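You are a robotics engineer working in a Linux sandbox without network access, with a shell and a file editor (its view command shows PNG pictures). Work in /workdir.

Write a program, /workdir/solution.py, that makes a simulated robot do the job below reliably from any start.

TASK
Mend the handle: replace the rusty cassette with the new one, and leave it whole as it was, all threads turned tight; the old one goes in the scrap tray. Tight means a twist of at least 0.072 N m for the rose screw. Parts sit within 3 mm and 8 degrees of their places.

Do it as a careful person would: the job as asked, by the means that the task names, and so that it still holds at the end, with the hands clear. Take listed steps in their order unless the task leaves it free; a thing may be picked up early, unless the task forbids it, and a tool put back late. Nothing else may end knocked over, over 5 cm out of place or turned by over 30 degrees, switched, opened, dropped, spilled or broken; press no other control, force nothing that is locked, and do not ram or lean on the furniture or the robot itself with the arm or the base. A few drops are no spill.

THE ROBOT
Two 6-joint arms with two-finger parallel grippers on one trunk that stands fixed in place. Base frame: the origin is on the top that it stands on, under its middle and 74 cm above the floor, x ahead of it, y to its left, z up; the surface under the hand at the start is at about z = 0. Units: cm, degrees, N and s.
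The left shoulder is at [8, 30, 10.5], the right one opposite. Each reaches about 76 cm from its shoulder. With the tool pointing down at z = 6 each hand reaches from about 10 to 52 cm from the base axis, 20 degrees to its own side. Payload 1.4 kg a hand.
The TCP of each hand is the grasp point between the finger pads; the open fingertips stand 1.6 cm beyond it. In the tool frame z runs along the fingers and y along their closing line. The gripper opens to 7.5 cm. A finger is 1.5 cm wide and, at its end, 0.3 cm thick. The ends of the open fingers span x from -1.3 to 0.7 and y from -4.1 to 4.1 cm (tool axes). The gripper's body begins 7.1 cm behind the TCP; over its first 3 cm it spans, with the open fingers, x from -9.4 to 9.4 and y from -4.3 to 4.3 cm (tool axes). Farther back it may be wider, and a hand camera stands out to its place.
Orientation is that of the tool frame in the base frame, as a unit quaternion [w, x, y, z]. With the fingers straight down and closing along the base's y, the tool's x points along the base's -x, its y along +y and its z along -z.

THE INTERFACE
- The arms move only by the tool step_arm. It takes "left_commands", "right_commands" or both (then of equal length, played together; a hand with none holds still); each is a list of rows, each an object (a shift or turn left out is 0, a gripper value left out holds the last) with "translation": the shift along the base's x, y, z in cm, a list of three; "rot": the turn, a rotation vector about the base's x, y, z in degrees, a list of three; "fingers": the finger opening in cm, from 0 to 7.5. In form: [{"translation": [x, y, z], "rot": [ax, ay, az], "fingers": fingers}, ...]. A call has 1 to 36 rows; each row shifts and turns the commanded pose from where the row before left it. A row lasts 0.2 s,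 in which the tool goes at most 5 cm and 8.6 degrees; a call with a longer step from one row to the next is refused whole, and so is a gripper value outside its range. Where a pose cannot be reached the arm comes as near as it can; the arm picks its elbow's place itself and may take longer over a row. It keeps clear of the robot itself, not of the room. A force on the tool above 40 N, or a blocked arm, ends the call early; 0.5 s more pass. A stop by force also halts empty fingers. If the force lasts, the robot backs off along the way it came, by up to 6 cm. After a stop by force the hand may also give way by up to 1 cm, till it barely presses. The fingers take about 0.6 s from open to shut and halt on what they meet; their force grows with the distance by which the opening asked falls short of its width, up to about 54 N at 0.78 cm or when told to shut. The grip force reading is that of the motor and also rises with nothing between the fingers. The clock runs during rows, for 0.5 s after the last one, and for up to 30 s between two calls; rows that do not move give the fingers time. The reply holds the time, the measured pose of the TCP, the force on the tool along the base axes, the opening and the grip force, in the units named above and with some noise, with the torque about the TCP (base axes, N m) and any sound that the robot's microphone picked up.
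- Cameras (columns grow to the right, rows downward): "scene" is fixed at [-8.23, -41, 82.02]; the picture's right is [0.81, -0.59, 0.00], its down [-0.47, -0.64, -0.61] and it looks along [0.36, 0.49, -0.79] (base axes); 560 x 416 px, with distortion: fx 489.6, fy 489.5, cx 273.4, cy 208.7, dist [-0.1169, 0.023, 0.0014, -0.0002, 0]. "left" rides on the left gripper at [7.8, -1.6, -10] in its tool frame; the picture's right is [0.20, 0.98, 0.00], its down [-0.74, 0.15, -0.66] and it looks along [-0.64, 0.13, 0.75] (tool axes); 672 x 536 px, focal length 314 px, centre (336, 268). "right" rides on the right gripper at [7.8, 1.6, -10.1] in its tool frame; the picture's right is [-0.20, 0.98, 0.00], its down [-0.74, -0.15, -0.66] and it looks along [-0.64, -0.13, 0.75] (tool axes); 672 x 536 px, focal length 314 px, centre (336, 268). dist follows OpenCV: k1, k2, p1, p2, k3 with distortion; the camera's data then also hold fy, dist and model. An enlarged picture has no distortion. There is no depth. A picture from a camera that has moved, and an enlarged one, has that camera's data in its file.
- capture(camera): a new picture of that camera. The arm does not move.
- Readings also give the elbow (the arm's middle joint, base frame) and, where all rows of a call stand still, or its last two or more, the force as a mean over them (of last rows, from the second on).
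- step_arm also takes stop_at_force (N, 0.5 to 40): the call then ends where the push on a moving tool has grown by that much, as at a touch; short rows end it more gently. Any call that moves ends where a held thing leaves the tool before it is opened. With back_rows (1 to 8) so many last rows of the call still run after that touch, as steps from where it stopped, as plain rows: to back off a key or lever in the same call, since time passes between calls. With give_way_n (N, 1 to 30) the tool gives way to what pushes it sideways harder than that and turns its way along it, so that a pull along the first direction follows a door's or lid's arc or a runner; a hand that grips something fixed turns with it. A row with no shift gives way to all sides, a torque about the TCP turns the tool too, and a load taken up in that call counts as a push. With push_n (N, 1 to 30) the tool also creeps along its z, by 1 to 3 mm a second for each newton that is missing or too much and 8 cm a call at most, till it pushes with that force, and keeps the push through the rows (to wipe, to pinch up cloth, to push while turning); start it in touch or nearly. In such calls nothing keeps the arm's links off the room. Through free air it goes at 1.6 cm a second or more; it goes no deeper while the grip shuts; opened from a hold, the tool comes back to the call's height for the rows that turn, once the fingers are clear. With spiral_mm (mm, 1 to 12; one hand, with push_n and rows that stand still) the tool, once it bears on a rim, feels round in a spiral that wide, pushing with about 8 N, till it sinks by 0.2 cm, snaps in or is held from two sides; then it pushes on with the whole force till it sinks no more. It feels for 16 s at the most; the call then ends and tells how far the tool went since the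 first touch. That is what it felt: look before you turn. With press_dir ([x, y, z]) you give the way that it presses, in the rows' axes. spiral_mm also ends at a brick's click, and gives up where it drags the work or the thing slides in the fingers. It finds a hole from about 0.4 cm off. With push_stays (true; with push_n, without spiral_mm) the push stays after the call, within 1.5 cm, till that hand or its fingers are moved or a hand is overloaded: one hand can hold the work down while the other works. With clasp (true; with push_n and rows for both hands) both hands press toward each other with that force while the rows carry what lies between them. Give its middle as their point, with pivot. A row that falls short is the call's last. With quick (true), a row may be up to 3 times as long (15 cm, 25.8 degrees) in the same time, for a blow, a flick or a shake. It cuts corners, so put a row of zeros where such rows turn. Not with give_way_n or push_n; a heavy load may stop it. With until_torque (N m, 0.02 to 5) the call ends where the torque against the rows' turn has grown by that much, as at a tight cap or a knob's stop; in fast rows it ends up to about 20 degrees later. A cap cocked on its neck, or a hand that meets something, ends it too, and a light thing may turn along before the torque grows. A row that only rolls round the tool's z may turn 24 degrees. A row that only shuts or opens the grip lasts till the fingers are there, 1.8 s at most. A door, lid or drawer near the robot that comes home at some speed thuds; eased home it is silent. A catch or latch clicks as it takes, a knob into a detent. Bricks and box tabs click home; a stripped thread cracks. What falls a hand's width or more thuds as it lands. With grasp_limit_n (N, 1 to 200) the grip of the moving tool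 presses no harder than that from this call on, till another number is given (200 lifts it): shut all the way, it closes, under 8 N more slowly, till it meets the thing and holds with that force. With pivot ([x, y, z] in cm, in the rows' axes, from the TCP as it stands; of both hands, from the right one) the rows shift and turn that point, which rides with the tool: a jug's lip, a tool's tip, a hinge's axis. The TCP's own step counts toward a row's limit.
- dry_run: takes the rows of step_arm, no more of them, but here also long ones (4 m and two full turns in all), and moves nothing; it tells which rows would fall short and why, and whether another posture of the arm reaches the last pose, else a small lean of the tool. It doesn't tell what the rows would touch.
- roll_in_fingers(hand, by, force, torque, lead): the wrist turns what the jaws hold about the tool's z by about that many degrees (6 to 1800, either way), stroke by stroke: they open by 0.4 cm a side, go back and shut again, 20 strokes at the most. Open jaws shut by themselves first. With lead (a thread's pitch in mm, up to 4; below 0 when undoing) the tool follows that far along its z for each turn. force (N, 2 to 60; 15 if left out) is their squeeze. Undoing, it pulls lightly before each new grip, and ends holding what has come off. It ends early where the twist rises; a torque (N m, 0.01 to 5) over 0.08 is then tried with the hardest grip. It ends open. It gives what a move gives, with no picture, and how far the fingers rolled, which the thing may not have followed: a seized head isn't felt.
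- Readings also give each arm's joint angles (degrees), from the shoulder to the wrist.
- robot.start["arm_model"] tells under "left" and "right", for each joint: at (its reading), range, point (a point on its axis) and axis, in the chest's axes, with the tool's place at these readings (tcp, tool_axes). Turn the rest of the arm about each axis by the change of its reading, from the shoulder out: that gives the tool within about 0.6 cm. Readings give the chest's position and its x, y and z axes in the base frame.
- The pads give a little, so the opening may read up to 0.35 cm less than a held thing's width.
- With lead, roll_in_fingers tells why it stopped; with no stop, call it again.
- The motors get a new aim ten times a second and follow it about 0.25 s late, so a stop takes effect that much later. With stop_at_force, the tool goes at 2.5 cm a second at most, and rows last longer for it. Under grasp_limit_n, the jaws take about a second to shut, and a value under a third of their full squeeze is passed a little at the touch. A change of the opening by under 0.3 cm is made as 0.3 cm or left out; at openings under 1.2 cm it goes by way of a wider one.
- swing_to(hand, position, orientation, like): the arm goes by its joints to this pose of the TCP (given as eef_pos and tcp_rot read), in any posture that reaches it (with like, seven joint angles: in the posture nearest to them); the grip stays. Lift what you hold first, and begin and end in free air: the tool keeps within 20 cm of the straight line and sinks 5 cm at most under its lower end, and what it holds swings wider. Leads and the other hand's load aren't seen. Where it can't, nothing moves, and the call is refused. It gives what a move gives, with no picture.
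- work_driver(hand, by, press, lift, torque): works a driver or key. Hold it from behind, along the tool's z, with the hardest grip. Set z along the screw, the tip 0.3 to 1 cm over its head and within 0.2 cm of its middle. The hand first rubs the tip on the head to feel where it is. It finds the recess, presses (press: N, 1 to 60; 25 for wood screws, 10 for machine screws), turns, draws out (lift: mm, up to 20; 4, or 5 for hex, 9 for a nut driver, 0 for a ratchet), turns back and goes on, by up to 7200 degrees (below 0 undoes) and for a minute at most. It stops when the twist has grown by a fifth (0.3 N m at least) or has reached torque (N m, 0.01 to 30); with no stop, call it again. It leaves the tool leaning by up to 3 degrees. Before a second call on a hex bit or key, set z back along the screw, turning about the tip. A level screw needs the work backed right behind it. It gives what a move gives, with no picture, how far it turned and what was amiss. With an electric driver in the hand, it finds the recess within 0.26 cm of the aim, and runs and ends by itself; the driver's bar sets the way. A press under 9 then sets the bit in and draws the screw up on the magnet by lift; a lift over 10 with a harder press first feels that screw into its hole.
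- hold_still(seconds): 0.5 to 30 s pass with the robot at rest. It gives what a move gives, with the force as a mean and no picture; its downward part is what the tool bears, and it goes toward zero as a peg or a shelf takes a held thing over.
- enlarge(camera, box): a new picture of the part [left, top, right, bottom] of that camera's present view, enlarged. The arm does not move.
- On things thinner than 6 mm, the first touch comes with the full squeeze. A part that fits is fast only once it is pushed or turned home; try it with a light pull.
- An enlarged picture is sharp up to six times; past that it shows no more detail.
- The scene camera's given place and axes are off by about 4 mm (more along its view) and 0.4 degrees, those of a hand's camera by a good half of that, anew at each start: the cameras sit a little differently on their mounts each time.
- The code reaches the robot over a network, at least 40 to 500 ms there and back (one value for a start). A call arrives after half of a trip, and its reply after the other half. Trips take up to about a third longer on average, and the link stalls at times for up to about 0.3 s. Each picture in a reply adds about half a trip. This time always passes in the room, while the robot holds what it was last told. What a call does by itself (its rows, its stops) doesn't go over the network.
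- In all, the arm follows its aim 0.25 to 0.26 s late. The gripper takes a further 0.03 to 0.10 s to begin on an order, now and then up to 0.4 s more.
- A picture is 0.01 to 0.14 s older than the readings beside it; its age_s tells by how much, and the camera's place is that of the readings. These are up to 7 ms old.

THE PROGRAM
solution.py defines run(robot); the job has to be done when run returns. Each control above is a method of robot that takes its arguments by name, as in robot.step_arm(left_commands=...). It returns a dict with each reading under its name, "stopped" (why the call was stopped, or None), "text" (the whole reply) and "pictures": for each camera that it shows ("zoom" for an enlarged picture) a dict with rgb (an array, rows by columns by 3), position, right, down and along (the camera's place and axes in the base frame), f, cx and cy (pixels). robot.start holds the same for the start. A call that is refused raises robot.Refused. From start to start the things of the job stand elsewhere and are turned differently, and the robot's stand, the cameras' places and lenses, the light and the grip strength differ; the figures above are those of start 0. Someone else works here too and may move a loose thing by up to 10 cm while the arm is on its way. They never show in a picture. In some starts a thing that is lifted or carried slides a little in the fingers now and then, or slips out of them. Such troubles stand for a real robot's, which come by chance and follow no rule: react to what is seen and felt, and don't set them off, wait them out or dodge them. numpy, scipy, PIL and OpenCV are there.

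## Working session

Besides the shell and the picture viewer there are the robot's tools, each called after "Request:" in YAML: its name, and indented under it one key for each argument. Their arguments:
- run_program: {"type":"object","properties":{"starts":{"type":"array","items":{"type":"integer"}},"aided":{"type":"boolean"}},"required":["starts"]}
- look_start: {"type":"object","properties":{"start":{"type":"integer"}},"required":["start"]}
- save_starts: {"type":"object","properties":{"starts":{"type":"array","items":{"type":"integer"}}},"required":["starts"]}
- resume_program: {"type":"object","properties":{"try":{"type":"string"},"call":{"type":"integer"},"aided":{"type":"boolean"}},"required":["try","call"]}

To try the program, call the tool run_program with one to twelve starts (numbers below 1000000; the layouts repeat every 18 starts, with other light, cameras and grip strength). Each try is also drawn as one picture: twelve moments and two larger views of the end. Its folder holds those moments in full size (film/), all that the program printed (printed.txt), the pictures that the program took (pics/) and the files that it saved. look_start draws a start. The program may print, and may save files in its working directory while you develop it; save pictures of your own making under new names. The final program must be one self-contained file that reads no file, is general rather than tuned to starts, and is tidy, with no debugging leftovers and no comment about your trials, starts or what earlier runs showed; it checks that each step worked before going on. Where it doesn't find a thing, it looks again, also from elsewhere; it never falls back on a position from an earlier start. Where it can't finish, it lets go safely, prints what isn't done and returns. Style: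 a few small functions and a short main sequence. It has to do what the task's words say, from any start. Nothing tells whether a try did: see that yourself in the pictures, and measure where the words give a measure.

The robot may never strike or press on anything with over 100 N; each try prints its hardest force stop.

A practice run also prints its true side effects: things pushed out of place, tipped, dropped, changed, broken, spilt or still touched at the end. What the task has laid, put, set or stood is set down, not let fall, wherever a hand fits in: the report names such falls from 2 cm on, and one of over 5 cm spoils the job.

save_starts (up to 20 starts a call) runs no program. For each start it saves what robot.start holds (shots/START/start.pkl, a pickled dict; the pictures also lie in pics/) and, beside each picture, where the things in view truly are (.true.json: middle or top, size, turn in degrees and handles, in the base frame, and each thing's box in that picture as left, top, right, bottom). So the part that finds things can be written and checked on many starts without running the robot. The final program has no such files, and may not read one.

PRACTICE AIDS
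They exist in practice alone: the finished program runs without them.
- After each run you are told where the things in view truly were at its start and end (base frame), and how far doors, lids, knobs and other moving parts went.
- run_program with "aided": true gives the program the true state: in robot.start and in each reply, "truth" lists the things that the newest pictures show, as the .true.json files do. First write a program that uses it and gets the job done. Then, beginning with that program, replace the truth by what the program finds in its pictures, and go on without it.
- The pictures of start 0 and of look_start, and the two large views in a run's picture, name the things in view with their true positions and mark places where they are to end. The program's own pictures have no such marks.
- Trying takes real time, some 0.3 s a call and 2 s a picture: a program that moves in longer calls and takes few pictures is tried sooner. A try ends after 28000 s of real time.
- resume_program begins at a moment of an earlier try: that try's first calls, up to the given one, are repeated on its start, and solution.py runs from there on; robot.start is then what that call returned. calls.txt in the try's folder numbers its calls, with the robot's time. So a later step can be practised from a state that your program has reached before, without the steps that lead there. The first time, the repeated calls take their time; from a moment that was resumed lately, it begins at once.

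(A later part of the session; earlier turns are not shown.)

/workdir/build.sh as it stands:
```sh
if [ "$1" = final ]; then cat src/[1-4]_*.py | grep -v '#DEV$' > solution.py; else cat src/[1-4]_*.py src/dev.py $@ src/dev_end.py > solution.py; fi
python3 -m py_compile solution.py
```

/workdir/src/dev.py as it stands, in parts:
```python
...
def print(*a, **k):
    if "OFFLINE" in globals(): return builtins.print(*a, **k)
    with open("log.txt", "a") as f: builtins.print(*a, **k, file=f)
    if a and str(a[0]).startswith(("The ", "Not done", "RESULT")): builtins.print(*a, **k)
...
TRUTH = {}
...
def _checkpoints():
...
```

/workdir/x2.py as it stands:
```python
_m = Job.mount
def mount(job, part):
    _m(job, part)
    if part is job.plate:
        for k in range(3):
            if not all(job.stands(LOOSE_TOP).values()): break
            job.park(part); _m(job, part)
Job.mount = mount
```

Request:
run_program:
  starts: [1,2,5,8,9,10,11,12,13,14,16,17]
  aided: true

```text
start 1: the program crashed; ended at 45 s after 42 calls; force stops 0; side effects: none; picture: runs/030_start1/film.png
truly, at the start (base frame, cm): new cassette middle [22.5, -20.5, 0.5], turned 69.0 degrees; rose cover middle [28.0, -2.5, 4.8], turned -90.0 degrees; door lever middle [28.0, 2.4, 8.1], turned -90.0 degrees; handle scrap top [38.5, 27.8, 0.4], turned -76.0 degrees; scrap tray middle [38.5, 27.8, 1.1], turned -76.0 degrees; cross screwdriver middle [19.6, 22.6, 1.5], turned -113.0 degrees; door handle leaflet middle [57.5, -4.6, 13.3], turned -97.0 degrees
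truly, at the end (base frame, cm): new cassette middle [22.5, -20.5, 0.5], turned 69.0 degrees; rose cover middle [28.0, -2.5, 4.8], turned -90.0 degrees; door lever middle [28.0, 2.4, 8.1], turned -90.0 degrees; handle scrap top [38.5, 27.8, 0.4], turned -76.0 degrees; scrap tray middle [38.5, 27.8, 1.1], turned -76.0 degrees; cross screwdriver middle [19.6, 22.6, 1.5], turned -113.0 degrees; door handle leaflet middle [57.5, -4.6, 13.3], turned -97.0 degrees
Traceback (most recent call last):
  File "solution.py", line 1367, in run
    try: _run(robot); print("RESULT ended", TRUTH["t"])
         ~~~~^^^^^^^
  File "solution.py", line 1268, in run
    job.find(job.tray)
    ~~~~~~~~^^^^^^^^^^
  File "solution.py", line 1340, in g
    try: return f(job, *a, **k)
                ~^^^^^^^^^^^^^^
  File "solution.py", line 899, in find
    if self.spot(part):
       ~~~~~~~~~^^^^^^
  File "solution.py", line 883, in spot
    T = self.close_look(part, T, 1.2, 44 if part is self.plate else 90)
  File "solution.py", line 872, in close_look
    report(self, part, view, T, found)  #DEV
    ~~~~~~^^^^^^^^^^^^^^^^^^^^^^^^^^^^
  File "solution.py", line 1349, in report
    print("   see", part.name, show(T), "->", None if found is None else f"{(found - T)[:3, 3]} {rotvec(found[:3, :3] @ T[:3, :3].T).round(1)}", round(part.share, 2),
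                                                                                                                                                 ~~~~~^^^^^^^^^^^^^^^
TypeError: type tuple doesn't define __round__ method

start 2: the program crashed; ended at 50 s after 29 calls; force stops 0; side effects: none; picture: runs/030_start2/film.png
truly, at the start (base frame, cm): new cassette middle [36.4, -33.1, 0.5], turned 167.0 degrees; rose cover middle [33.0, -22.5, 4.8], turned -90.0 degrees; door lever middle [33.0, -17.6, 8.1], turned -90.0 degrees; handle scrap top [49.9, 2.8, 0.4], turned -82.0 degrees; cross screwdriver middle [32.1, 7.4, 1.5], turned -118.0 degrees; door handle leaflet middle [67.3, -19.7, 13.3], turned -91.0 degrees; scrap tray middle [49.9, 2.8, 1.1], turned -82.0 degrees
truly, at the end (base frame, cm): new cassette middle [36.4, -33.1, 0.5], turned 167.0 degrees; rose cover middle [33.0, -22.5, 4.8], turned -90.0 degrees; door lever middle [33.0, -17.6, 8.1], turned -90.0 degrees; handle scrap top [49.9, 2.8, 0.4], turned -82.0 degrees; scrap tray middle [49.9, 2.8, 1.1], turned -82.0 degrees; cross screwdriver middle [32.1, 7.4, 1.5], turned -118.0 degrees; door handle leaflet middle [67.3, -19.7, 13.3], turned -91.0 degrees
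Traceback (most recent call last):
  File "solution.py", line 1367, in run
    try: _run(robot); print("RESULT ended", TRUTH["t"])
         ~~~~^^^^^^^
  File "solution.py", line 1268, in run
    job.find(job.tray)
    ~~~~~~~~^^^^^^^^^^
  File "solution.py", line 1340, in g
    try: return f(job, *a, **k)
                ~^^^^^^^^^^^^^^
  File "solution.py", line 899, in find
    if self.spot(part):
       ~~~~~~~~~^^^^^^
  File "solution.py", line 883, in spot
    T = self.close_look(part, T, 1.2, 44 if part is self.plate else 90)
  File "solution.py", line 872, in close_look
    report(self, part, view, T, found)  #DEV
    ~~~~~~^^^^^^^^^^^^^^^^^^^^^^^^^^^^
  File "solution.py", line 1349, in report
    print("   see", part.name, show(T), "->", None if found is None else f"{(found - T)[:3, 3]} {rotvec(found[:3, :3] @ T[:3, :3].T).round(1)}", round(part.share, 2),
                                                                                                                                                 ~~~~~^^^^^^^^^^^^^^^
TypeError: type tuple doesn't define __round__ method

start 5: the program crashed; ended at 39 s after 31 calls; force stops 0; side effects: none; picture: runs/030_start5/film.png
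truly, at the start (base frame, cm): new cassette middle [19.7, -23.1, 0.5], turned -162.0 degrees; rose cover middle [33.0, -7.5, 4.8], turned -90.0 degrees; door lever middle [33.0, -2.6, 8.1], turned -90.0 degrees; handle scrap top [46.1, 24.4, 0.4], turned -105.0 degrees; scrap tray middle [46.1, 24.4, 1.1], turned -105.0 degrees; door handle leaflet middle [65.0, -11.7, 13.3], turned -97.0 degrees
truly, at the end (base frame, cm): new cassette middle [19.7, -23.1, 0.5], turned -162.0 degrees; rose cover middle [33.0, -7.5, 4.8], turned -90.0 degrees; door lever middle [33.0, -2.6, 8.1], turned -90.0 degrees; handle scrap top [46.1, 24.4, 0.4], turned -105.0 degrees; scrap tray middle [46.1, 24.4, 1.1], turned -105.0 degrees; door handle leaflet middle [65.0, -11.7, 13.3], turned -97.0 degrees
Traceback (most recent call last):
  File "solution.py", line 1367, in run
    try: _run(robot); print("RESULT ended", TRUTH["t"])
         ~~~~^^^^^^^
  File "solution.py", line 1268, in run
    job.find(job.tray)
    ~~~~~~~~^^^^^^^^^^
  File "solution.py", line 1340, in g
    try: return f(job, *a, **k)
                ~^^^^^^^^^^^^^^
  File "solution.py", line 899, in find
    if self.spot(part):
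       ~~~~~~~~~^^^^^^
  File "solution.py", line 883, in spot
    T = self.close_look(part, T, 1.2, 44 if part is self.plate else 90)
  File "solution.py", line 872, in close_look
    report(self, part, view, T, found)  #DEV
    ~~~~~~^^^^^^^^^^^^^^^^^^^^^^^^^^^^
  File "solution.py", line 1349, in report
    print("   see", part.name, show(T), "->", None if found is None else f"{(found - T)[:3, 3]} {rotvec(found[:3, :3] @ T[:3, :3].T).round(1)}", round(part.share, 2),
                                                                                                                                                 ~~~~~^^^^^^^^^^^^^^^
TypeError: type tuple doesn't define __round__ method

start 8: the program crashed; ended at 39 s after 33 calls; force stops 0; side effects: none; picture: runs/030_start8/film.png
truly, at the start (base frame, cm): new cassette middle [29.6, -14.8, 0.5], turned 86.0 degrees; rose cover middle [28.0, -2.5, 4.8], turned -90.0 degrees; door lever middle [28.0, 2.4, 8.1], turned -90.0 degrees; handle scrap top [40.9, 28.2, 0.4], turned -97.0 degrees; scrap tray middle [40.9, 28.2, 1.1], turned -97.0 degrees; cross screwdriver middle [20.7, 29.5, 1.5], turned -122.0 degrees; door handle leaflet middle [61.0, 2.5, 13.3], turned -98.0 degrees
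truly, at the end (base frame, cm): new cassette middle [29.6, -14.8, 0.5], turned 86.0 degrees; rose cover middle [28.0, -2.5, 4.8], turned -90.0 degrees; door lever middle [28.0, 2.4, 8.1], turned -90.0 degrees; handle scrap top [40.9, 28.2, 0.4], turned -97.0 degrees; scrap tray middle [40.9, 28.2, 1.1], turned -97.0 degrees; cross screwdriver middle [20.7, 29.5, 1.5], turned -122.0 degrees; door handle leaflet middle [61.0, 2.5, 13.3], turned -98.0 degrees
Traceback (most recent call last):
  File "solution.py", line 1367, in run
    try: _run(robot); print("RESULT ended", TRUTH["t"])
         ~~~~^^^^^^^
  File "solution.py", line 1268, in run
    job.find(job.tray)
    ~~~~~~~~^^^^^^^^^^
  File "solution.py", line 1340, in g
    try: return f(job, *a, **k)
                ~^^^^^^^^^^^^^^
  File "solution.py", line 899, in find
    if self.spot(part):
       ~~~~~~~~~^^^^^^
  File "solution.py", line 883, in spot
    T = self.close_look(part, T, 1.2, 44 if part is self.plate else 90)
  File "solution.py", line 872, in close_look
    report(self, part, view, T, found)  #DEV
    ~~~~~~^^^^^^^^^^^^^^^^^^^^^^^^^^^^
  File "solution.py", line 1349, in report
    print("   see", part.name, show(T), "->", None if found is None else f"{(found - T)[:3, 3]} {rotvec(found[:3, :3] @ T[:3, :3].T).round(1)}", round(part.share, 2),
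                                                                                                                                                 ~~~~~^^^^^^^^^^^^^^^
TypeError: type tuple doesn't define __round__ method

start 9: the program crashed; ended at 42 s after 34 calls; force stops 0; side effects: none; picture: runs/030_start9/film.png
truly, at the start (base frame, cm): new cassette middle [31.0, -16.8, 0.5], turned 157.0 degrees; rose cover middle [33.0, -7.5, 4.8], turned -90.0 degrees; door lever middle [33.0, -2.6, 8.1], turned -90.0 degrees; handle scrap top [41.6, 19.9, 0.4], turned -116.0 degrees; scrap tray middle [41.6, 19.9, 1.1], turned -116.0 degrees; cross screwdriver middle [26.9, 26.5, 1.5], turned -66.0 degrees; door handle leaflet middle [61.3, 6.0, 13.3], turned -90.0 degrees
truly, at the end (base frame, cm): new cassette middle [31.0, -16.8, 0.5], turned 157.0 degrees; rose cover middle [33.0, -7.5, 4.8], turned -90.0 degrees; door lever middle [33.0, -2.6, 8.1], turned -90.0 degrees; handle scrap top [41.6, 19.9, 0.4], turned -116.0 degrees; scrap tray middle [41.6, 19.9, 1.1], turned -116.0 degrees; cross screwdriver middle [26.9, 26.5, 1.5], turned -66.0 degrees; door handle leaflet middle [61.3, 6.0, 13.3], turned -90.0 degrees
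Traceback (most recent call last):
  File "solution.py", line 1367, in run
    try: _run(robot); print("RESULT ended", TRUTH["t"])
         ~~~~^^^^^^^
  File "solution.py", line 1268, in run
    job.find(job.tray)
    ~~~~~~~~^^^^^^^^^^
  File "solution.py", line 1340, in g
    try: return f(job, *a, **k)
                ~^^^^^^^^^^^^^^
  File "solution.py", line 899, in find
    if self.spot(part):
       ~~~~~~~~~^^^^^^
  File "solution.py", line 883, in spot
    T = self.close_look(part, T, 1.2, 44 if part is self.plate else 90)
  File "solution.py", line 872, in close_look
    report(self, part, view, T, found)  #DEV
    ~~~~~~^^^^^^^^^^^^^^^^^^^^^^^^^^^^
  File "solution.py", line 1349, in report
    print("   see", part.name, show(T), "->", None if found is None else f"{(found - T)[:3, 3]} {rotvec(found[:3, :3] @ T[:3, :3].T).round(1)}", round(part.share, 2),
                                                                                                                                                 ~~~~~^^^^^^^^^^^^^^^
TypeError: type tuple doesn't define __round__ method

start 10: the program crashed; ended at 42 s after 31 calls; force stops 0; side effects: none; picture: runs/030_start10/film.png
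truly, at the start (base frame, cm): new cassette middle [16.9, -7.6, 0.5], turned 165.0 degrees; rose cover middle [33.0, -12.5, 4.8], turned -90.0 degrees; door lever middle [33.0, -7.6, 8.1], turned -90.0 degrees; handle scrap top [43.0, 19.4, 0.4], turned -69.0 degrees; scrap tray middle [43.0, 19.4, 1.1], turned -69.0 degrees; cross screwdriver middle [26.5, 20.7, 1.5], turned -103.0 degrees; door handle leaflet middle [64.8, -12.9, 13.3], turned -83.0 degrees
truly, at the end (base frame, cm): new cassette middle [16.9, -7.6, 0.5], turned 165.0 degrees; rose cover middle [33.0, -12.5, 4.8], turned -90.0 degrees; door lever middle [33.0, -7.6, 8.1], turned -90.0 degrees; handle scrap top [43.0, 19.4, 0.4], turned -69.0 degrees; scrap tray middle [43.0, 19.4, 1.1], turned -69.0 degrees; cross screwdriver middle [26.5, 20.7, 1.5], turned -103.0 degrees; door handle leaflet middle [64.8, -12.9, 13.3], turned -83.0 degrees
Traceback (most recent call last):
  File "solution.py", line 1367, in run
    try: _run(robot); print("RESULT ended", TRUTH["t"])
         ~~~~^^^^^^^
  File "solution.py", line 1268, in run
    job.find(job.tray)
    ~~~~~~~~^^^^^^^^^^
  File "solution.py", line 1340, in g
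    try: return f(job, *a, **k)
                ~^^^^^^^^^^^^^^
  File "solution.py", line 899, in find
    if self.spot(part):
       ~~~~~~~~~^^^^^^
  File "solution.py", line 883, in spot
    T = self.close_look(part, T, 1.2, 44 if part is self.plate else 90)
  File "solution.py", line 872, in close_look
    report(self, part, view, T, found)  #DEV
    ~~~~~~^^^^^^^^^^^^^^^^^^^^^^^^^^^^
  File "solution.py", line 1349, in report
    print("   see", part.name, show(T), "->", None if found is None else f"{(found - T)[:3, 3]} {rotvec(found[:3, :3] @ T[:3, :3].T).round(1)}", round(part.share, 2),
                                                                                                                                                 ~~~~~^^^^^^^^^^^^^^^
TypeError: type tuple doesn't define __round__ method

start 11: the program crashed; ended at 52 s after 30 calls; force stops 0; side effects: none; picture: runs/030_start11/film.png
truly, at the start (base frame, cm): new cassette middle [18.8, -15.7, 0.5], turned 123.0 degrees; rose cover middle [28.0, -2.5, 4.8], turned -90.0 degrees; door lever middle [28.0, 2.4, 8.1], turned -90.0 degrees; handle scrap top [36.3, 30.4, 0.4], turned -90.0 degrees; scrap tray middle [36.3, 30.4, 1.1], turned -90.0 degrees; cross screwdriver middle [20.8, 21.8, 1.5], turned -56.0 degrees; door handle leaflet middle [60.0, -3.4, 13.3], turned -94.0 degrees
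truly, at the end (base frame, cm): new cassette middle [18.8, -15.7, 0.5], turned 123.0 degrees; rose cover middle [28.0, -2.5, 4.8], turned -90.0 degrees; door lever middle [28.0, 2.4, 8.1], turned -90.0 degrees; handle scrap top [36.3, 30.4, 0.4], turned -90.0 degrees; scrap tray middle [36.3, 30.4, 1.1], turned -90.0 degrees; cross screwdriver middle [20.8, 21.8, 1.5], turned -56.0 degrees; door handle leaflet middle [60.0, -3.4, 13.3], turned -94.0 degrees
Traceback (most recent call last):
  File "solution.py", line 1367, in run
    try: _run(robot); print("RESULT ended", TRUTH["t"])
         ~~~~^^^^^^^
  File "solution.py", line 1268, in run
    job.find(job.tray)
    ~~~~~~~~^^^^^^^^^^
  File "solution.py", line 1340, in g
    try: return f(job, *a, **k)
                ~^^^^^^^^^^^^^^
  File "solution.py", line 899, in find
    if self.spot(part):
       ~~~~~~~~~^^^^^^
  File "solution.py", line 883, in spot
    T = self.close_look(part, T, 1.2, 44 if part is self.plate else 90)
  File "solution.py", line 872, in close_look
    report(self, part, view, T, found)  #DEV
    ~~~~~~^^^^^^^^^^^^^^^^^^^^^^^^^^^^
  File "solution.py", line 1349, in report
    print("   see", part.name, show(T), "->", None if found is None else f"{(found - T)[:3, 3]} {rotvec(found[:3, :3] @ T[:3, :3].T).round(1)}", round(part.share, 2),
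                                                                                                                                                 ~~~~~^^^^^^^^^^^^^^^
TypeError: type tuple doesn't define __round__ method

start 12: the program crashed; ended at 38 s after 29 calls; force stops 0; side effects: none; picture: runs/030_start12/film.png
truly, at the start (base frame, cm): new cassette middle [32.7, -25.4, 0.5], turned -123.0 degrees; rose cover middle [23.0, -22.5, 4.8], turned -90.0 degrees; door lever middle [23.0, -17.6, 8.1], turned -90.0 degrees; handle scrap top [33.5, 0.7, 0.4], turned -90.0 degrees; door handle leaflet middle [57.0, -5.0, 13.3], turned -84.0 degrees; scrap tray middle [33.5, 0.7, 1.1], turned -90.0 degrees; cross screwdriver middle [15.1, 4.8, 1.5], turned -84.0 degrees
truly, at the end (base frame, cm): new cassette middle [32.7, -25.4, 0.5], turned -123.0 degrees; rose cover middle [23.0, -22.5, 4.8], turned -90.0 degrees; door lever middle [23.0, -17.6, 8.1], turned -90.0 degrees; handle scrap top [33.5, 0.7, 0.4], turned -90.0 degrees; scrap tray middle [33.5, 0.7, 1.1], turned -90.0 degrees; cross screwdriver middle [15.1, 4.8, 1.5], turned -84.0 degrees; door handle leaflet middle [57.0, -5.0, 13.3], turned -84.0 degrees
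Traceback (most recent call last):
  File "solution.py", line 1367, in run
    try: _run(robot); print("RESULT ended", TRUTH["t"])
         ~~~~^^^^^^^
  File "solution.py", line 1268, in run
    job.find(job.tray)
    ~~~~~~~~^^^^^^^^^^
  File "solution.py", line 1340, in g
    try: return f(job, *a, **k)
                ~^^^^^^^^^^^^^^
  File "solution.py", line 899, in find
    if self.spot(part):
       ~~~~~~~~~^^^^^^
  File "solution.py", line 883, in spot
    T = self.close_look(part, T, 1.2, 44 if part is self.plate else 90)
  File "solution.py", line 872, in close_look
    report(self, part, view, T, found)  #DEV
    ~~~~~~^^^^^^^^^^^^^^^^^^^^^^^^^^^^
  File "solution.py", line 1349, in report
    print("   see", part.name, show(T), "->", None if found is None else f"{(found - T)[:3, 3]} {rotvec(found[:3, :3] @ T[:3, :3].T).round(1)}", round(part.share, 2),
                                                                                                                                                 ~~~~~^^^^^^^^^^^^^^^
TypeError: type tuple doesn't define __round__ method

start 13: the program crashed; ended at 41 s after 30 calls; force stops 0; side effects: none; picture: runs/030_start13/film.png
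truly, at the start (base frame, cm): new cassette middle [19.1, -21.5, 0.5], turned -31.0 degrees; rose cover middle [33.0, -17.5, 4.8], turned -90.0 degrees; door lever middle [33.0, -12.6, 8.1], turned -90.0 degrees; handle scrap top [41.1, 14.9, 0.4], turned -70.0 degrees; scrap tray middle [41.1, 14.9, 1.1], turned -70.0 degrees; cross screwdriver middle [25.4, 8.9, 1.5], turned -102.0 degrees; door handle leaflet middle [64.3, -5.1, 13.3], turned -91.0 degrees
truly, at the end (base frame, cm): new cassette middle [19.1, -21.5, 0.5], turned -31.0 degrees; rose cover middle [33.0, -17.5, 4.8], turned -90.0 degrees; door lever middle [33.0, -12.6, 8.1], turned -90.0 degrees; handle scrap top [41.1, 14.9, 0.4], turned -70.0 degrees; scrap tray middle [41.1, 14.9, 1.1], turned -70.0 degrees; cross screwdriver middle [25.4, 8.9, 1.5], turned -102.0 degrees; door handle leaflet middle [64.3, -5.1, 13.3], turned -91.0 degrees
Traceback (most recent call last):
  File "solution.py", line 1367, in run
    try: _run(robot); print("RESULT ended", TRUTH["t"])
         ~~~~^^^^^^^
  File "solution.py", line 1268, in run
    job.find(job.tray)
    ~~~~~~~~^^^^^^^^^^
  File "solution.py", line 1340, in g
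    try: return f(job, *a, **k)
                ~^^^^^^^^^^^^^^
  File "solution.py", line 899, in find
    if self.spot(part):
       ~~~~~~~~~^^^^^^
  File "solution.py", line 883, in spot
    T = self.close_look(part, T, 1.2, 44 if part is self.plate else 90)
  File "solution.py", line 872, in close_look
    report(self, part, view, T, found)  #DEV
    ~~~~~~^^^^^^^^^^^^^^^^^^^^^^^^^^^^
  File "solution.py", line 1349, in report
    print("   see", part.name, show(T), "->", None if found is None else f"{(found - T)[:3, 3]} {rotvec(found[:3, :3] @ T[:3, :3].T).round(1)}", round(part.share, 2),
                                                                                                                                                 ~~~~~^^^^^^^^^^^^^^^
TypeError: type tuple doesn't define __round__ method

start 14: the program crashed; ended at 39 s after 31 calls; force stops 0; side effects: none; picture: runs/030_start14/film.png
truly, at the start (base frame, cm): new cassette middle [28.7, -20.9, 0.5], turned 159.0 degrees; rose cover middle [33.0, -7.5, 4.8], turned -90.0 degrees; door lever middle [33.0, -2.6, 8.1], turned -90.0 degrees; handle scrap top [45.5, 25.9, 0.4], turned -67.0 degrees; scrap tray middle [45.5, 25.9, 1.1], turned -67.0 degrees; cross screwdriver middle [31.9, 19.5, 1.5], turned -93.0 degrees; door handle leaflet middle [67.8, 1.9, 13.3], turned -96.0 degrees
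truly, at the end (base frame, cm): new cassette middle [28.7, -20.9, 0.5], turned 159.0 degrees; rose cover middle [33.0, -7.5, 4.8], turned -90.0 degrees; door lever middle [33.0, -2.6, 8.1], turned -90.0 degrees; handle scrap top [45.5, 25.9, 0.4], turned -67.0 degrees; scrap tray middle [45.5, 25.9, 1.1], turned -67.0 degrees; cross screwdriver middle [31.9, 19.5, 1.5], turned -93.0 degrees; door handle leaflet middle [67.8, 1.9, 13.3], turned -96.0 degrees
Traceback (most recent call last):
  File "solution.py", line 1367, in run
    try: _run(robot); print("RESULT ended", TRUTH["t"])
         ~~~~^^^^^^^
  File "solution.py", line 1268, in run
    job.find(job.tray)
    ~~~~~~~~^^^^^^^^^^
  File "solution.py", line 1340, in g
    try: return f(job, *a, **k)
                ~^^^^^^^^^^^^^^
  File "solution.py", line 899, in find
    if self.spot(part):
       ~~~~~~~~~^^^^^^
  File "solution.py", line 883, in spot
    T = self.close_look(part, T, 1.2, 44 if part is self.plate else 90)
  File "solution.py", line 872, in close_look
    report(self, part, view, T, found)  #DEV
    ~~~~~~^^^^^^^^^^^^^^^^^^^^^^^^^^^^
  File "solution.py", line 1349, in report
    print("   see", part.name, show(T), "->", None if found is None else f"{(found - T)[:3, 3]} {rotvec(found[:3, :3] @ T[:3, :3].T).round(1)}", round(part.share, 2),
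                                                                                                                                                 ~~~~~^^^^^^^^^^^^^^^
TypeError: type tuple doesn't define __round__ method

start 16: the program crashed; ended at 46 s after 32 calls; force stops 0; side effects: none; picture: runs/030_start16/film.png
truly, at the start (base frame, cm): new cassette middle [38.4, -22.4, 0.5], turned 113.0 degrees; rose cover middle [33.0, 2.5, 4.8], turned -90.0 degrees; door lever middle [33.0, 7.4, 8.1], turned -90.0 degrees; handle scrap top [49.2, 31.5, 0.4], turned -104.0 degrees; scrap tray middle [49.2, 31.5, 1.1], turned -104.0 degrees; cross screwdriver middle [20.4, 26.7, 1.5], turned -63.0 degrees; door handle leaflet middle [60.8, -1.0, 13.3], turned -98.0 degrees
truly, at the end (base frame, cm): new cassette middle [38.4, -22.4, 0.5], turned 113.0 degrees; rose cover middle [33.0, 2.5, 4.8], turned -90.0 degrees; door lever middle [33.0, 7.4, 8.1], turned -90.0 degrees; handle scrap top [49.2, 31.5, 0.4], turned -104.0 degrees; scrap tray middle [49.2, 31.5, 1.1], turned -104.0 degrees; cross screwdriver middle [20.4, 26.7, 1.5], turned -63.0 degrees; door handle leaflet middle [60.8, -1.0, 13.3], turned -98.0 degrees
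Traceback (most recent call last):
  File "solution.py", line 1367, in run
    try: _run(robot); print("RESULT ended", TRUTH["t"])
         ~~~~^^^^^^^
  File "solution.py", line 1268, in run
    job.find(job.tray)
    ~~~~~~~~^^^^^^^^^^
  File "solution.py", line 1340, in g
    try: return f(job, *a, **k)
                ~^^^^^^^^^^^^^^
  File "solution.py", line 899, in find
    if self.spot(part):
       ~~~~~~~~~^^^^^^
  File "solution.py", line 883, in spot
    T = self.close_look(part, T, 1.2, 44 if part is self.plate else 90)
  File "solution.py", line 872, in close_look
    report(self, part, view, T, found)  #DEV
    ~~~~~~^^^^^^^^^^^^^^^^^^^^^^^^^^^^
  File "solution.py", line 1349, in report
    print("   see", part.name, show(T), "->", None if found is None else f"{(found - T)[:3, 3]} {rotvec(found[:3, :3] @ T[:3, :3].T).round(1)}", round(part.share, 2),
                                                                                                                                                 ~~~~~^^^^^^^^^^^^^^^
TypeError: type tuple doesn't define __round__ method

start 17: the program crashed; ended at 39 s after 32 calls; force stops 0; side effects: none; picture: runs/030_start17/film.png
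truly, at the start (base frame, cm): new cassette middle [27.1, -38.9, 0.5], turned 119.0 degrees; rose cover middle [33.0, -17.5, 4.8], turned -90.0 degrees; door lever middle [33.0, -12.6, 8.1], turned -90.0 degrees; handle scrap top [50.7, 11.6, 0.4], turned -58.0 degrees; door handle leaflet middle [61.9, -22.7, 13.3], turned -106.0 degrees; scrap tray middle [50.7, 11.6, 1.1], turned -58.0 degrees; cross screwdriver middle [22.3, 1.5, 1.5], turned -106.0 degrees
truly, at the end (base frame, cm): new cassette middle [27.1, -38.9, 0.5], turned 119.0 degrees; rose cover middle [33.0, -17.5, 4.8], turned -90.0 degrees; door lever middle [33.0, -12.6, 8.1], turned -90.0 degrees; handle scrap top [50.7, 11.6, 0.4], turned -58.0 degrees; scrap tray middle [50.7, 11.6, 1.1], turned -58.0 degrees; door handle leaflet middle [61.9, -22.7, 13.3], turned -106.0 degrees; cross screwdriver middle [22.3, 1.5, 1.5], turned -106.0 degrees
Traceback (most recent call last):
  File "solution.py", line 1367, in run
    try: _run(robot); print("RESULT ended", TRUTH["t"])
         ~~~~^^^^^^^
  File "solution.py", line 1268, in run
    job.find(job.tray)
    ~~~~~~~~^^^^^^^^^^
  File "solution.py", line 1340, in g
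    try: return f(job, *a, **k)
                ~^^^^^^^^^^^^^^
  File "solution.py", line 899, in find
    if self.spot(part):
       ~~~~~~~~~^^^^^^
  File "solution.py", line 883, in spot
    T = self.close_look(part, T, 1.2, 44 if part is self.plate else 90)
  File "solution.py", line 872, in close_look
    report(self, part, view, T, found)  #DEV
    ~~~~~~^^^^^^^^^^^^^^^^^^^^^^^^^^^^
  File "solution.py", line 1349, in report
    print("   see", part.name, show(T), "->", None if found is None else f"{(found - T)[:3, 3]} {rotvec(found[:3, :3] @ T[:3, :3].T).round(1)}", round(part.share, 2),
                                                                                                                                                 ~~~~~^^^^^^^^^^^^^^^
TypeError: type tuple doesn't define __round__ method
```

```bash
cd /workdir; sed -i 's/round(part.share, 2),/np.round(getattr(part, "share", 0), 2),/' src/dev.py
cat > src/dev_end.py <<'E'
_checkpoints()
_run = run
def run(robot):
    try: _run(robot); print("RESULT ended", TRUTH["t"])
    except Failed as e: print("RESULT failed", e, TRUTH["t"])
    except Exception as e:
        import traceback
        print(traceback.format_exc()); print("RESULT CRASH", repr(e)[:100], TRUTH.get("t"))
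E
sh build.sh x2.py; grep -h "tips left" runs/030_*/log.txt | cut -c1-80 | head -24
```

```text
   tips left [] [ 0.01 -0.11  0.02  0.19 -0.01 -0.07]
   tips left [-1] [ 0.1   0.59 -0.48  0.02 -0.1   0.08]
   tips left [] [-0.15 -0.01 -0.31  0.12 -0.13  0.25]
   tips left [] [ 0.26  0.04  0.53  0.1   0.03 -0.19]
   tips left [] [-0.3   0.38 -0.06  0.11 -0.09 -0.1 ]
   tips left [] [ 0.12  0.03  0.74  0.1   0.14 -0.04]
   tips left [] [ 0.08  0.13  0.28  0.14 -0.05 -0.1 ]
   tips left [] [-0.14  0.22  0.3  -0.02 -0.03 -0.01]
   tips left [] [ 0.05  0.11  0.31  0.16 -0.07 -0.1 ]
   tips left [] [ 0.05 -0.03 -0.1   0.15  0.02  0.02]
   tips left [] [-0.1  -0.04  0.58  0.17  0.04  0.11]
   tips left [] [-0.22 -0.24 -0.06  0.4  -0.01 -0.01]
   tips left [] [ 0.03 -0.16  0.34  0.2  -0.01  0.2 ]
   tips left [] [ 0.04  0.17 -0.03  0.17 -0.    0.04]
   tips left [] [ 0.04 -0.15  0.04  0.25  0.   -0.02]
   tips left [] [-0.22  0.08  0.39  0.13 -0.06  0.21]
   tips left [] [ 0.15 -0.1   0.74  0.24 -0.03 -0.04]
   tips left [] [-0.08  0.18 -0.08  0.06  0.04 -0.17]
   tips left [] [-0.09  0.23  0.57  0.11 -0.12  0.05]
   tips left [] [-0.03 -0.03 -0.11  0.15 -0.03  0.02]
   tips left [] [ 0.3  -0.18  0.18  0.27  0.15  0.06]
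   tips left [] [ 0.1  -0.14  0.53  0.2   0.08  0.18]
   tips left [] [-0.1  -0.01 -0.09  0.24 -0.02 -0.02]
   tips left [] [-0.01  0.06  0.38  0.06 -0.14  0.12]
```

Request:
run_program:
  starts: [11,14]
  aided: true

```text
start 11: the program ran to its end; ended at 1029 s after 456 calls; force stops 0; side effects: none; picture: runs/031_start11/film.png
truly, at the start (base frame, cm): new cassette middle [18.8, -15.7, 0.5], turned 123.0 degrees; rose cover middle [28.0, -2.5, 4.8], turned -90.0 degrees; door lever middle [28.0, 2.4, 8.1], turned -90.0 degrees; handle scrap top [36.3, 30.4, 0.4], turned -90.0 degrees; scrap tray middle [36.3, 30.4, 1.1], turned -90.0 degrees; cross screwdriver middle [20.8, 21.8, 1.5], turned -56.0 degrees; door handle leaflet middle [60.0, -3.4, 13.3], turned -94.0 degrees
truly, at the end (base frame, cm): new cassette middle [28.0, -2.5, 4.0], turned 91.0 degrees; rose plate middle [28.0, -2.5, 4.9], turned -90.0 degrees; rose screw middle [28.0, -0.7, 4.2], turned 15.0 degrees; rose screw middle [28.0, -4.3, 4.2], turned -80.0 degrees; rose cover middle [28.0, -2.5, 4.8], turned -86.0 degrees; door lever middle [28.1, 2.4, 8.1], turned -91.0 degrees; rusty cassette middle [36.0, 30.6, 0.9], turned -90.0 degrees; handle scrap top [36.3, 30.4, 0.4], turned -90.0 degrees; scrap tray middle [36.3, 30.4, 1.1], turned -90.0 degrees; cross screwdriver middle [20.8, 21.8, 1.5], turned -56.0 degrees; door handle leaflet middle [60.0, -3.4, 13.3], turned -94.0 degrees
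The new cassette: it is not where it was.
RESULT ended 1028.9

start 14: the program ran to its end; ended at 730 s after 471 calls; force stops 0; side effects: handle screw0 is still touched; picture: runs/031_start14/film.png
truly, at the start (base frame, cm): new cassette middle [28.7, -20.9, 0.5], turned 159.0 degrees; rose cover middle [33.0, -7.5, 4.8], turned -90.0 degrees; door lever middle [33.0, -2.6, 8.1], turned -90.0 degrees; handle scrap top [45.5, 25.9, 0.4], turned -67.0 degrees; scrap tray middle [45.5, 25.9, 1.1], turned -67.0 degrees; cross screwdriver middle [31.9, 19.5, 1.5], turned -93.0 degrees; door handle leaflet middle [67.8, 1.9, 13.3], turned -96.0 degrees
truly, at the end (base frame, cm): new cassette middle [33.0, -7.5, 4.0], turned 91.0 degrees; rose plate middle [33.0, -7.5, 4.9], turned -96.0 degrees; rose screw middle [33.2, -5.8, 4.9], turned 36.0 degrees; rose screw middle [33.0, -9.3, 4.7], turned -117.0 degrees; rose cover middle [29.0, -0.5, 4.8], turned -92.0 degrees; door lever middle [27.6, -10.4, 2.8], turned -93.0 degrees; rusty cassette middle [45.8, 26.2, 0.9], turned -37.0 degrees; handle scrap top [45.5, 25.9, 0.4], turned -67.0 degrees; scrap tray middle [45.5, 25.9, 1.1], turned -67.0 degrees; cross screwdriver middle [31.9, 19.5, 1.5], turned -93.0 degrees; door handle leaflet middle [67.8, 1.9, 13.3], turned -96.0 degrees
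The new cassette: something is in the way down.
The plate: something is in the way down.
RESULT failed the fingers have lost the screw 729.8
```

```bash
cd /workdir; grep -h "line up\|HEADS\|truly\|hanging" runs/031_start11/log.txt | sed 's/array//g' | cut -c1-210; echo; sed -n '/STEP 10/,/STEP 19/p' runs/031_start14/log.txt | grep -v "door \|back" | sed 's/array//g' | cut -c1-200 | head -75
```

```text
   line up [-0.03  0.08  0.  ] [-0.05  0.1   0.  ] 0.4 [-0.4 -0.3 -0.4]
hanging        [([0.0, 0.0, 4.0], 0, 3.5, 90.0), ([0.0, 0.0, 7.0], 0, 6.6, -90.0), ([0.0, 1.9, 6.4], 0, 4.9), ([0.0, -1.7, 6.4], 0, 4.9)] [-0.4 -0.3 -0.4]
HEADS 6.2 [([-0.25,  0.03,  0.  ]), ([ 0.02, -0.02,  0.  ])]
truly          [([0.0, 0.0, 4.0], 0, 3.5, 91.0), ([0.0, 0.0, 4.9], 0, 4.5, -90.0), ([-0.2, 1.8, 4.7], 5, 3.2, 33.0), ([0.0, -1.8, 4.7], 0, 3.3, -63.0)] [0.2 1.  0.8]
HEADS 6.2 [([-0.25,  0.03,  0.  ]), ([-0.  , -0.02,  0.  ])]
truly          [([0.0, 0.0, 4.0], 0, 3.5, 91.0), ([0.0, 0.0, 4.9], 0, 4.5, -90.0), ([-0.2, 1.8, 4.7], 5, 3.2, 33.0), ([0.0, -1.8, 4.7], 0, 3.3, -63.0)] [ 0.   0.7 -0.3]
HEADS 5.7 [([0.07, 0.  , 0.  ]), ([0.07, 0.  , 0.  ])]
truly          [([0.0, 0.0, 4.0], 0, 3.5, 91.0), ([0.0, 0.0, 4.9], 0, 4.5, -90.0), ([0.0, 1.8, 4.2], 0, 2.8, 15.0), ([0.0, -1.8, 4.2], 0, 2.8, -80.0)] [ 1.7 -1.2  0.1]

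=== STEP 10 bring after call 308 t 535.9
PLAN new cassette right yaw 54 lean 0 535.9 call 308
   see new cassette [ -4.42 -13.4    0.17] 69 -> [ 0.1  -0.02 -0.09] [ 0.  -0.1  0.1] 0.98 | err [-0.  -0.   0.1] -0 
   stop: stopped in row 4 (right hand): the force on the tool changed by as much as was a [ -4.71 -14.08   2.87]
   lowered [ 0.1 -0.6  1.4] [-0.4  -0.65  0.94] [-1.93  0.85  0.65]
   stop: stopped in row 4 (right hand): the force on the tool changed by as much as was a [ -4.92 -14.27   2.76]
   lowered [-0.1 -0.3  1.7] [-0.61 -0.84  0.83] [-2.37  1.39  0.81]
   stop: stopped in row 5 (right hand): the force on the tool changed by as much as was a [ -5.04 -14.4    2.59]
   lowered [ 0.1 -0.4  1. ] [-0.73 -0.98  0.66] [-2.48  1.87  0.91]
The new cassette: something is in the way down.
   see new cassette [ -4.32 -13.43   0.08] 69 -> [-0.04  0.    0.07] [0.1 0.1 0.1] 0.99 | err [-0.1 -0.   0.1] -0 
PLAN new cassette right yaw 24 lean 0 558.1 call 326
   see new cassette [ -4.36 -13.42   0.14] 69 -> [ 0.02  0.11 -0.06] [ 0.  -0.1 -0. ] 0.98 | err [-0.   0.1  0.1] -0 
   lowered [-0.3 -0.2  1.5] [-0.08 -0.09  0.21] [-0.22  0.08  0.22]
   gripped 4.73 [0.93 0.12 0.77] [-0.07  0.04  0.01]
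   lifted 4.73 [-0.4 -0.1 -1.7] [-0.23  0.1   0.15]
   to [0.  0.  3.5] 0 yaw -45 571.2 call 337
   see new cassette [0.12 0.19 9.24] -0 -> [-0.08 -0.01 -0.02] [-0.2 -0.1  0.1] 0.89 | err [ 0.  -0.   0.1] -0 
   lowered [1.1 0.6 4. ] [-0.04 -0.07  0.02] [ 0.09 -0.03  0.18]
   see new cassette [0.  0.  3.5] 0 -> [-0.07  0.04  0.09] [0.3 0.1 0.5] 0.88 | err [-0.1  0.   0.1] 0 
=== STEP 11 bring after call 349 t 587.0
PLAN plate right yaw -30 lean 0 587.0 call 349
   see plate [ 6.44 -5.42  3.49] -45 -> [ 0.04 -0.05  0.03] [ 0.1 -0.  -0.3] 0.93 | err [-0.  0.  0.] 0 
   lowered [ 0.  -0.5  0.5] [ 0.   -0.01 -0.06] [-0.05  0.17  0.13]
   gripped 4.87 [0.96 0.74 2.2 ] [ 0.01 -0.02  0.08]
   lifted 4.87 [ 0.5  0.3 -1.4] [0.   0.02 0.22]
   to [0.  0.  4.5] 0 yaw 15 596.7 call 357
   see plate [-0.04  0.02  9.17] -0 -> [0.09 0.02 0.02] [ 0.1 -0.3 -0.2] 0.87 | err [ 0.1 -0.1  0.1] 0 
   lowered [ 1.  -0.1 -0.4] [-0.03 -0.04  0.19] [0.09 0.15 0.11]
   line up [-0.03 -0.07  0.  ] [-0.08 -0.1   0.  ] 0.8 [0.  0.4 0.5]
hanging        [([0.0, 0.0, 4.0], 0, 3.5, 90.0), ([0.0, 0.0, 6.9], 0, 6.5, -90.0), ([0.0, 1.7, 6.3], 0, 4.8), ([-0.1, -1.9, 6.3], 0, 4.8)] [0.  0.4 0.5]
   line up [-0.03 -0.07  0.  ] [-0.05 -0.1   0.  ] 0.4 [-0.6 -0.3 -0.7]
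hanging        [([0.0, 0.0, 4.0], 0, 3.5, 90.0), ([0.0, 0.0, 6.9], 0, 6.5, -90.0), ([0.0, 1.7, 6.3], 0, 4.8), ([-0.1, -1.9, 6.3], 0, 4.8)] [-0.6 -0.3 -0.7]
   stop: stopped in row 6 (right hand): the force on the tool changed by as much as was a [-0.06  0.04  7.05]
   lowered [-0.5  0.7  0.9] [0.02 0.06 0.67] [ 0.38 -0.16 -0.95]
   stop: stopped in row 3 (right hand): the force on the tool changed by as much as was a [-0.1   0.09  7.05]
   lowered [2.2 1.8 2. ] [-0.02  0.12  0.67] [ 0.28 -0.19 -0.7 ]
   stop: stopped in row 4 (right hand): the force on the tool changed by as much as was a [-0.06  0.07  7.  ]
   lowered [0.6 0.5 1.2] [0.02 0.09 0.62] [-0.01 -0.   -0.82]
The plate: something is in the way down.
   to [0.  0.  4.5] 0 yaw 15 616.5 call 376
   see plate [0.06 0.03 9.17] 0 -> [-0.03 -0.    0.01] [-0.3  0.6 -0. ] 0.89 | err [0.  0.  0.1] 0 
   lowered [-0.3  0.2 -0.6] [ 0.03 -0.    0.15] [ 0.08 -0.39 -0.06]
   line up [-0.03 -0.1   0.  ] [-0.05 -0.15  0.  ] 0.4 [-0.8 -0.4  0.3]
hanging        [([0.0, 0.0, 4.0], 0, 3.5, 90.0), ([0.0, 0.0, 6.8], 0, 6.4, -90.0), ([0.0, 1.7, 6.2], 0, 4.7), ([-0.1, -2.0, 6.2], 1, 4.7)] [-0.8 -0.4  0.3]
   stop: stopped in row 7 (right hand): the force on the tool changed by as much as was a [-0.11 -0.08  6.38]
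   lowered [-0.5  1.5  1.3] [-0.04 -0.05  0.01] [ 0.04 -0.04 -0.06]
   see plate [0.  0.  4.5] 0 -> [-0.02  0.01  0.04] [ 0.1  0.1 -3.9] 0.87 | err [-0.  0.  0.] -4 
=== STEP 12 stands after call 391 t 630.5
HEADS 6.2 [([-0.,  0.,  0.]), ([-0.,  0.,  0.])]
truly          [([0.0, 0.0, 4.0], 0, 3.5, 90.0), ([0.0, 0.0, 4.9], 0, 4.5, -90.0), ([0.0, 1.8, 4.7], 0, 3.3, -5.0), ([0.0, -1.8, 4.7], 0, 3.3, -117.0)] [1.9 0.6 1.3]
=== STEP 13 bring after call 395 t 632.5
PLAN plate right yaw 11 lean 0 632.5 call 395
   see plate [-0.02  0.01  4.54] -4 -> [-0.02 -0.05  0.  ] [0.  0.  3.6] 0.88 | err [-0. -0.  0.] -0 
   lowered [0.2 0.6 0.1] [ 0.02 -0.02  0.03] [-0.05 -0.05 -0.3 ]
   gripped 4.87 [0.49 0.41 1.38] [-0.02  0.02 -0.02]
   stop: stopped in row 3 (right hand): the force on the tool changed by as much as was a [0.06 0.01 6.81]
   lifted 4.87 [-0.7  0.3 -1.3] [ 0.02 -0.03 -0.11]
   to [ 6.44 -5.44  3.5 ] -45 yaw -30 643.1 call 403
   see plate [ 6.37 -5.61  7.2 ] -45 -> [-0.05  0.01 -0.06] [-0.   0.1  0.3] 0.88 | err [ 0. -0.  0.] -1 
   lowered [ 0.8 -0.4  5.3] [ 0.11  0.05 -0.04] [ 0.13 -0.02  0.13]
   see plate [ 6.44 -5.44  3.5 ] -45 -> [0.09 0.11 0.05] [-0.   0.1  0.3] 0.91 | err [0.  0.1 0.1] 0 
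=== STEP 14 bring after call 414 t 654.7
PLAN plate right yaw -30 lean 0 654.7 call 414
   see plate [ 6.53 -5.33  3.55] -45 -> [-0.01 -0.03 -0.03] [-0.   0.1 -0.1] 0.93 | err [0. 0. 0.] 0 
   lowered [ 1.  -0.6 -0.1] [-0.05 -0.    0.01] [0.01 0.21 0.21]
   gripped 4.87 [-0.55 -0.49  0.42] [-0.03 -0.04  0.07]
   lifted 4.87 [-0.3 -1.  -0.8] [-0.    0.06  0.2 ]
   to [0.  0.  4.5] 0 yaw 15 663.3 call 422
   see plate [0.01 0.09 9.29] -0 -> [0.05 0.02 0.06] [ 0.3 -0.3 -0.3] 0.89 | err [0.1 0.  0.1] -0 
   lowered [ 1.  -0.8 -0.8] [0.03 0.01 0.12] [ 0.04  0.   -0.35]
   line up [0.05 0.05 0.  ] [0.02 0.08 0.  ] 0.4 [ 1.  -0.8 -0.8]
hanging        [([0.0, 0.0, 4.0], 0, 3.5, 90.0), ([0.0, 0.0, 7.0], 0, 6.6, -90.0), ([0.0, 1.9, 6.4], 0, 4.9), ([0.0, -1.7, 6.4], 0, 4.9)] [ 1.  -0.8 -0.8]
   lowered [0.4 0.2 3.3] [ 0.05 -0.    0.01] [ 0.17 -0.1  -0.47]
   see plate [0.  0.  4.5] 0 -> [0.06 0.02 0.01] [0.1 0.1 0.3] 0.85 | err [0.1 0.  0. ] 0 
```

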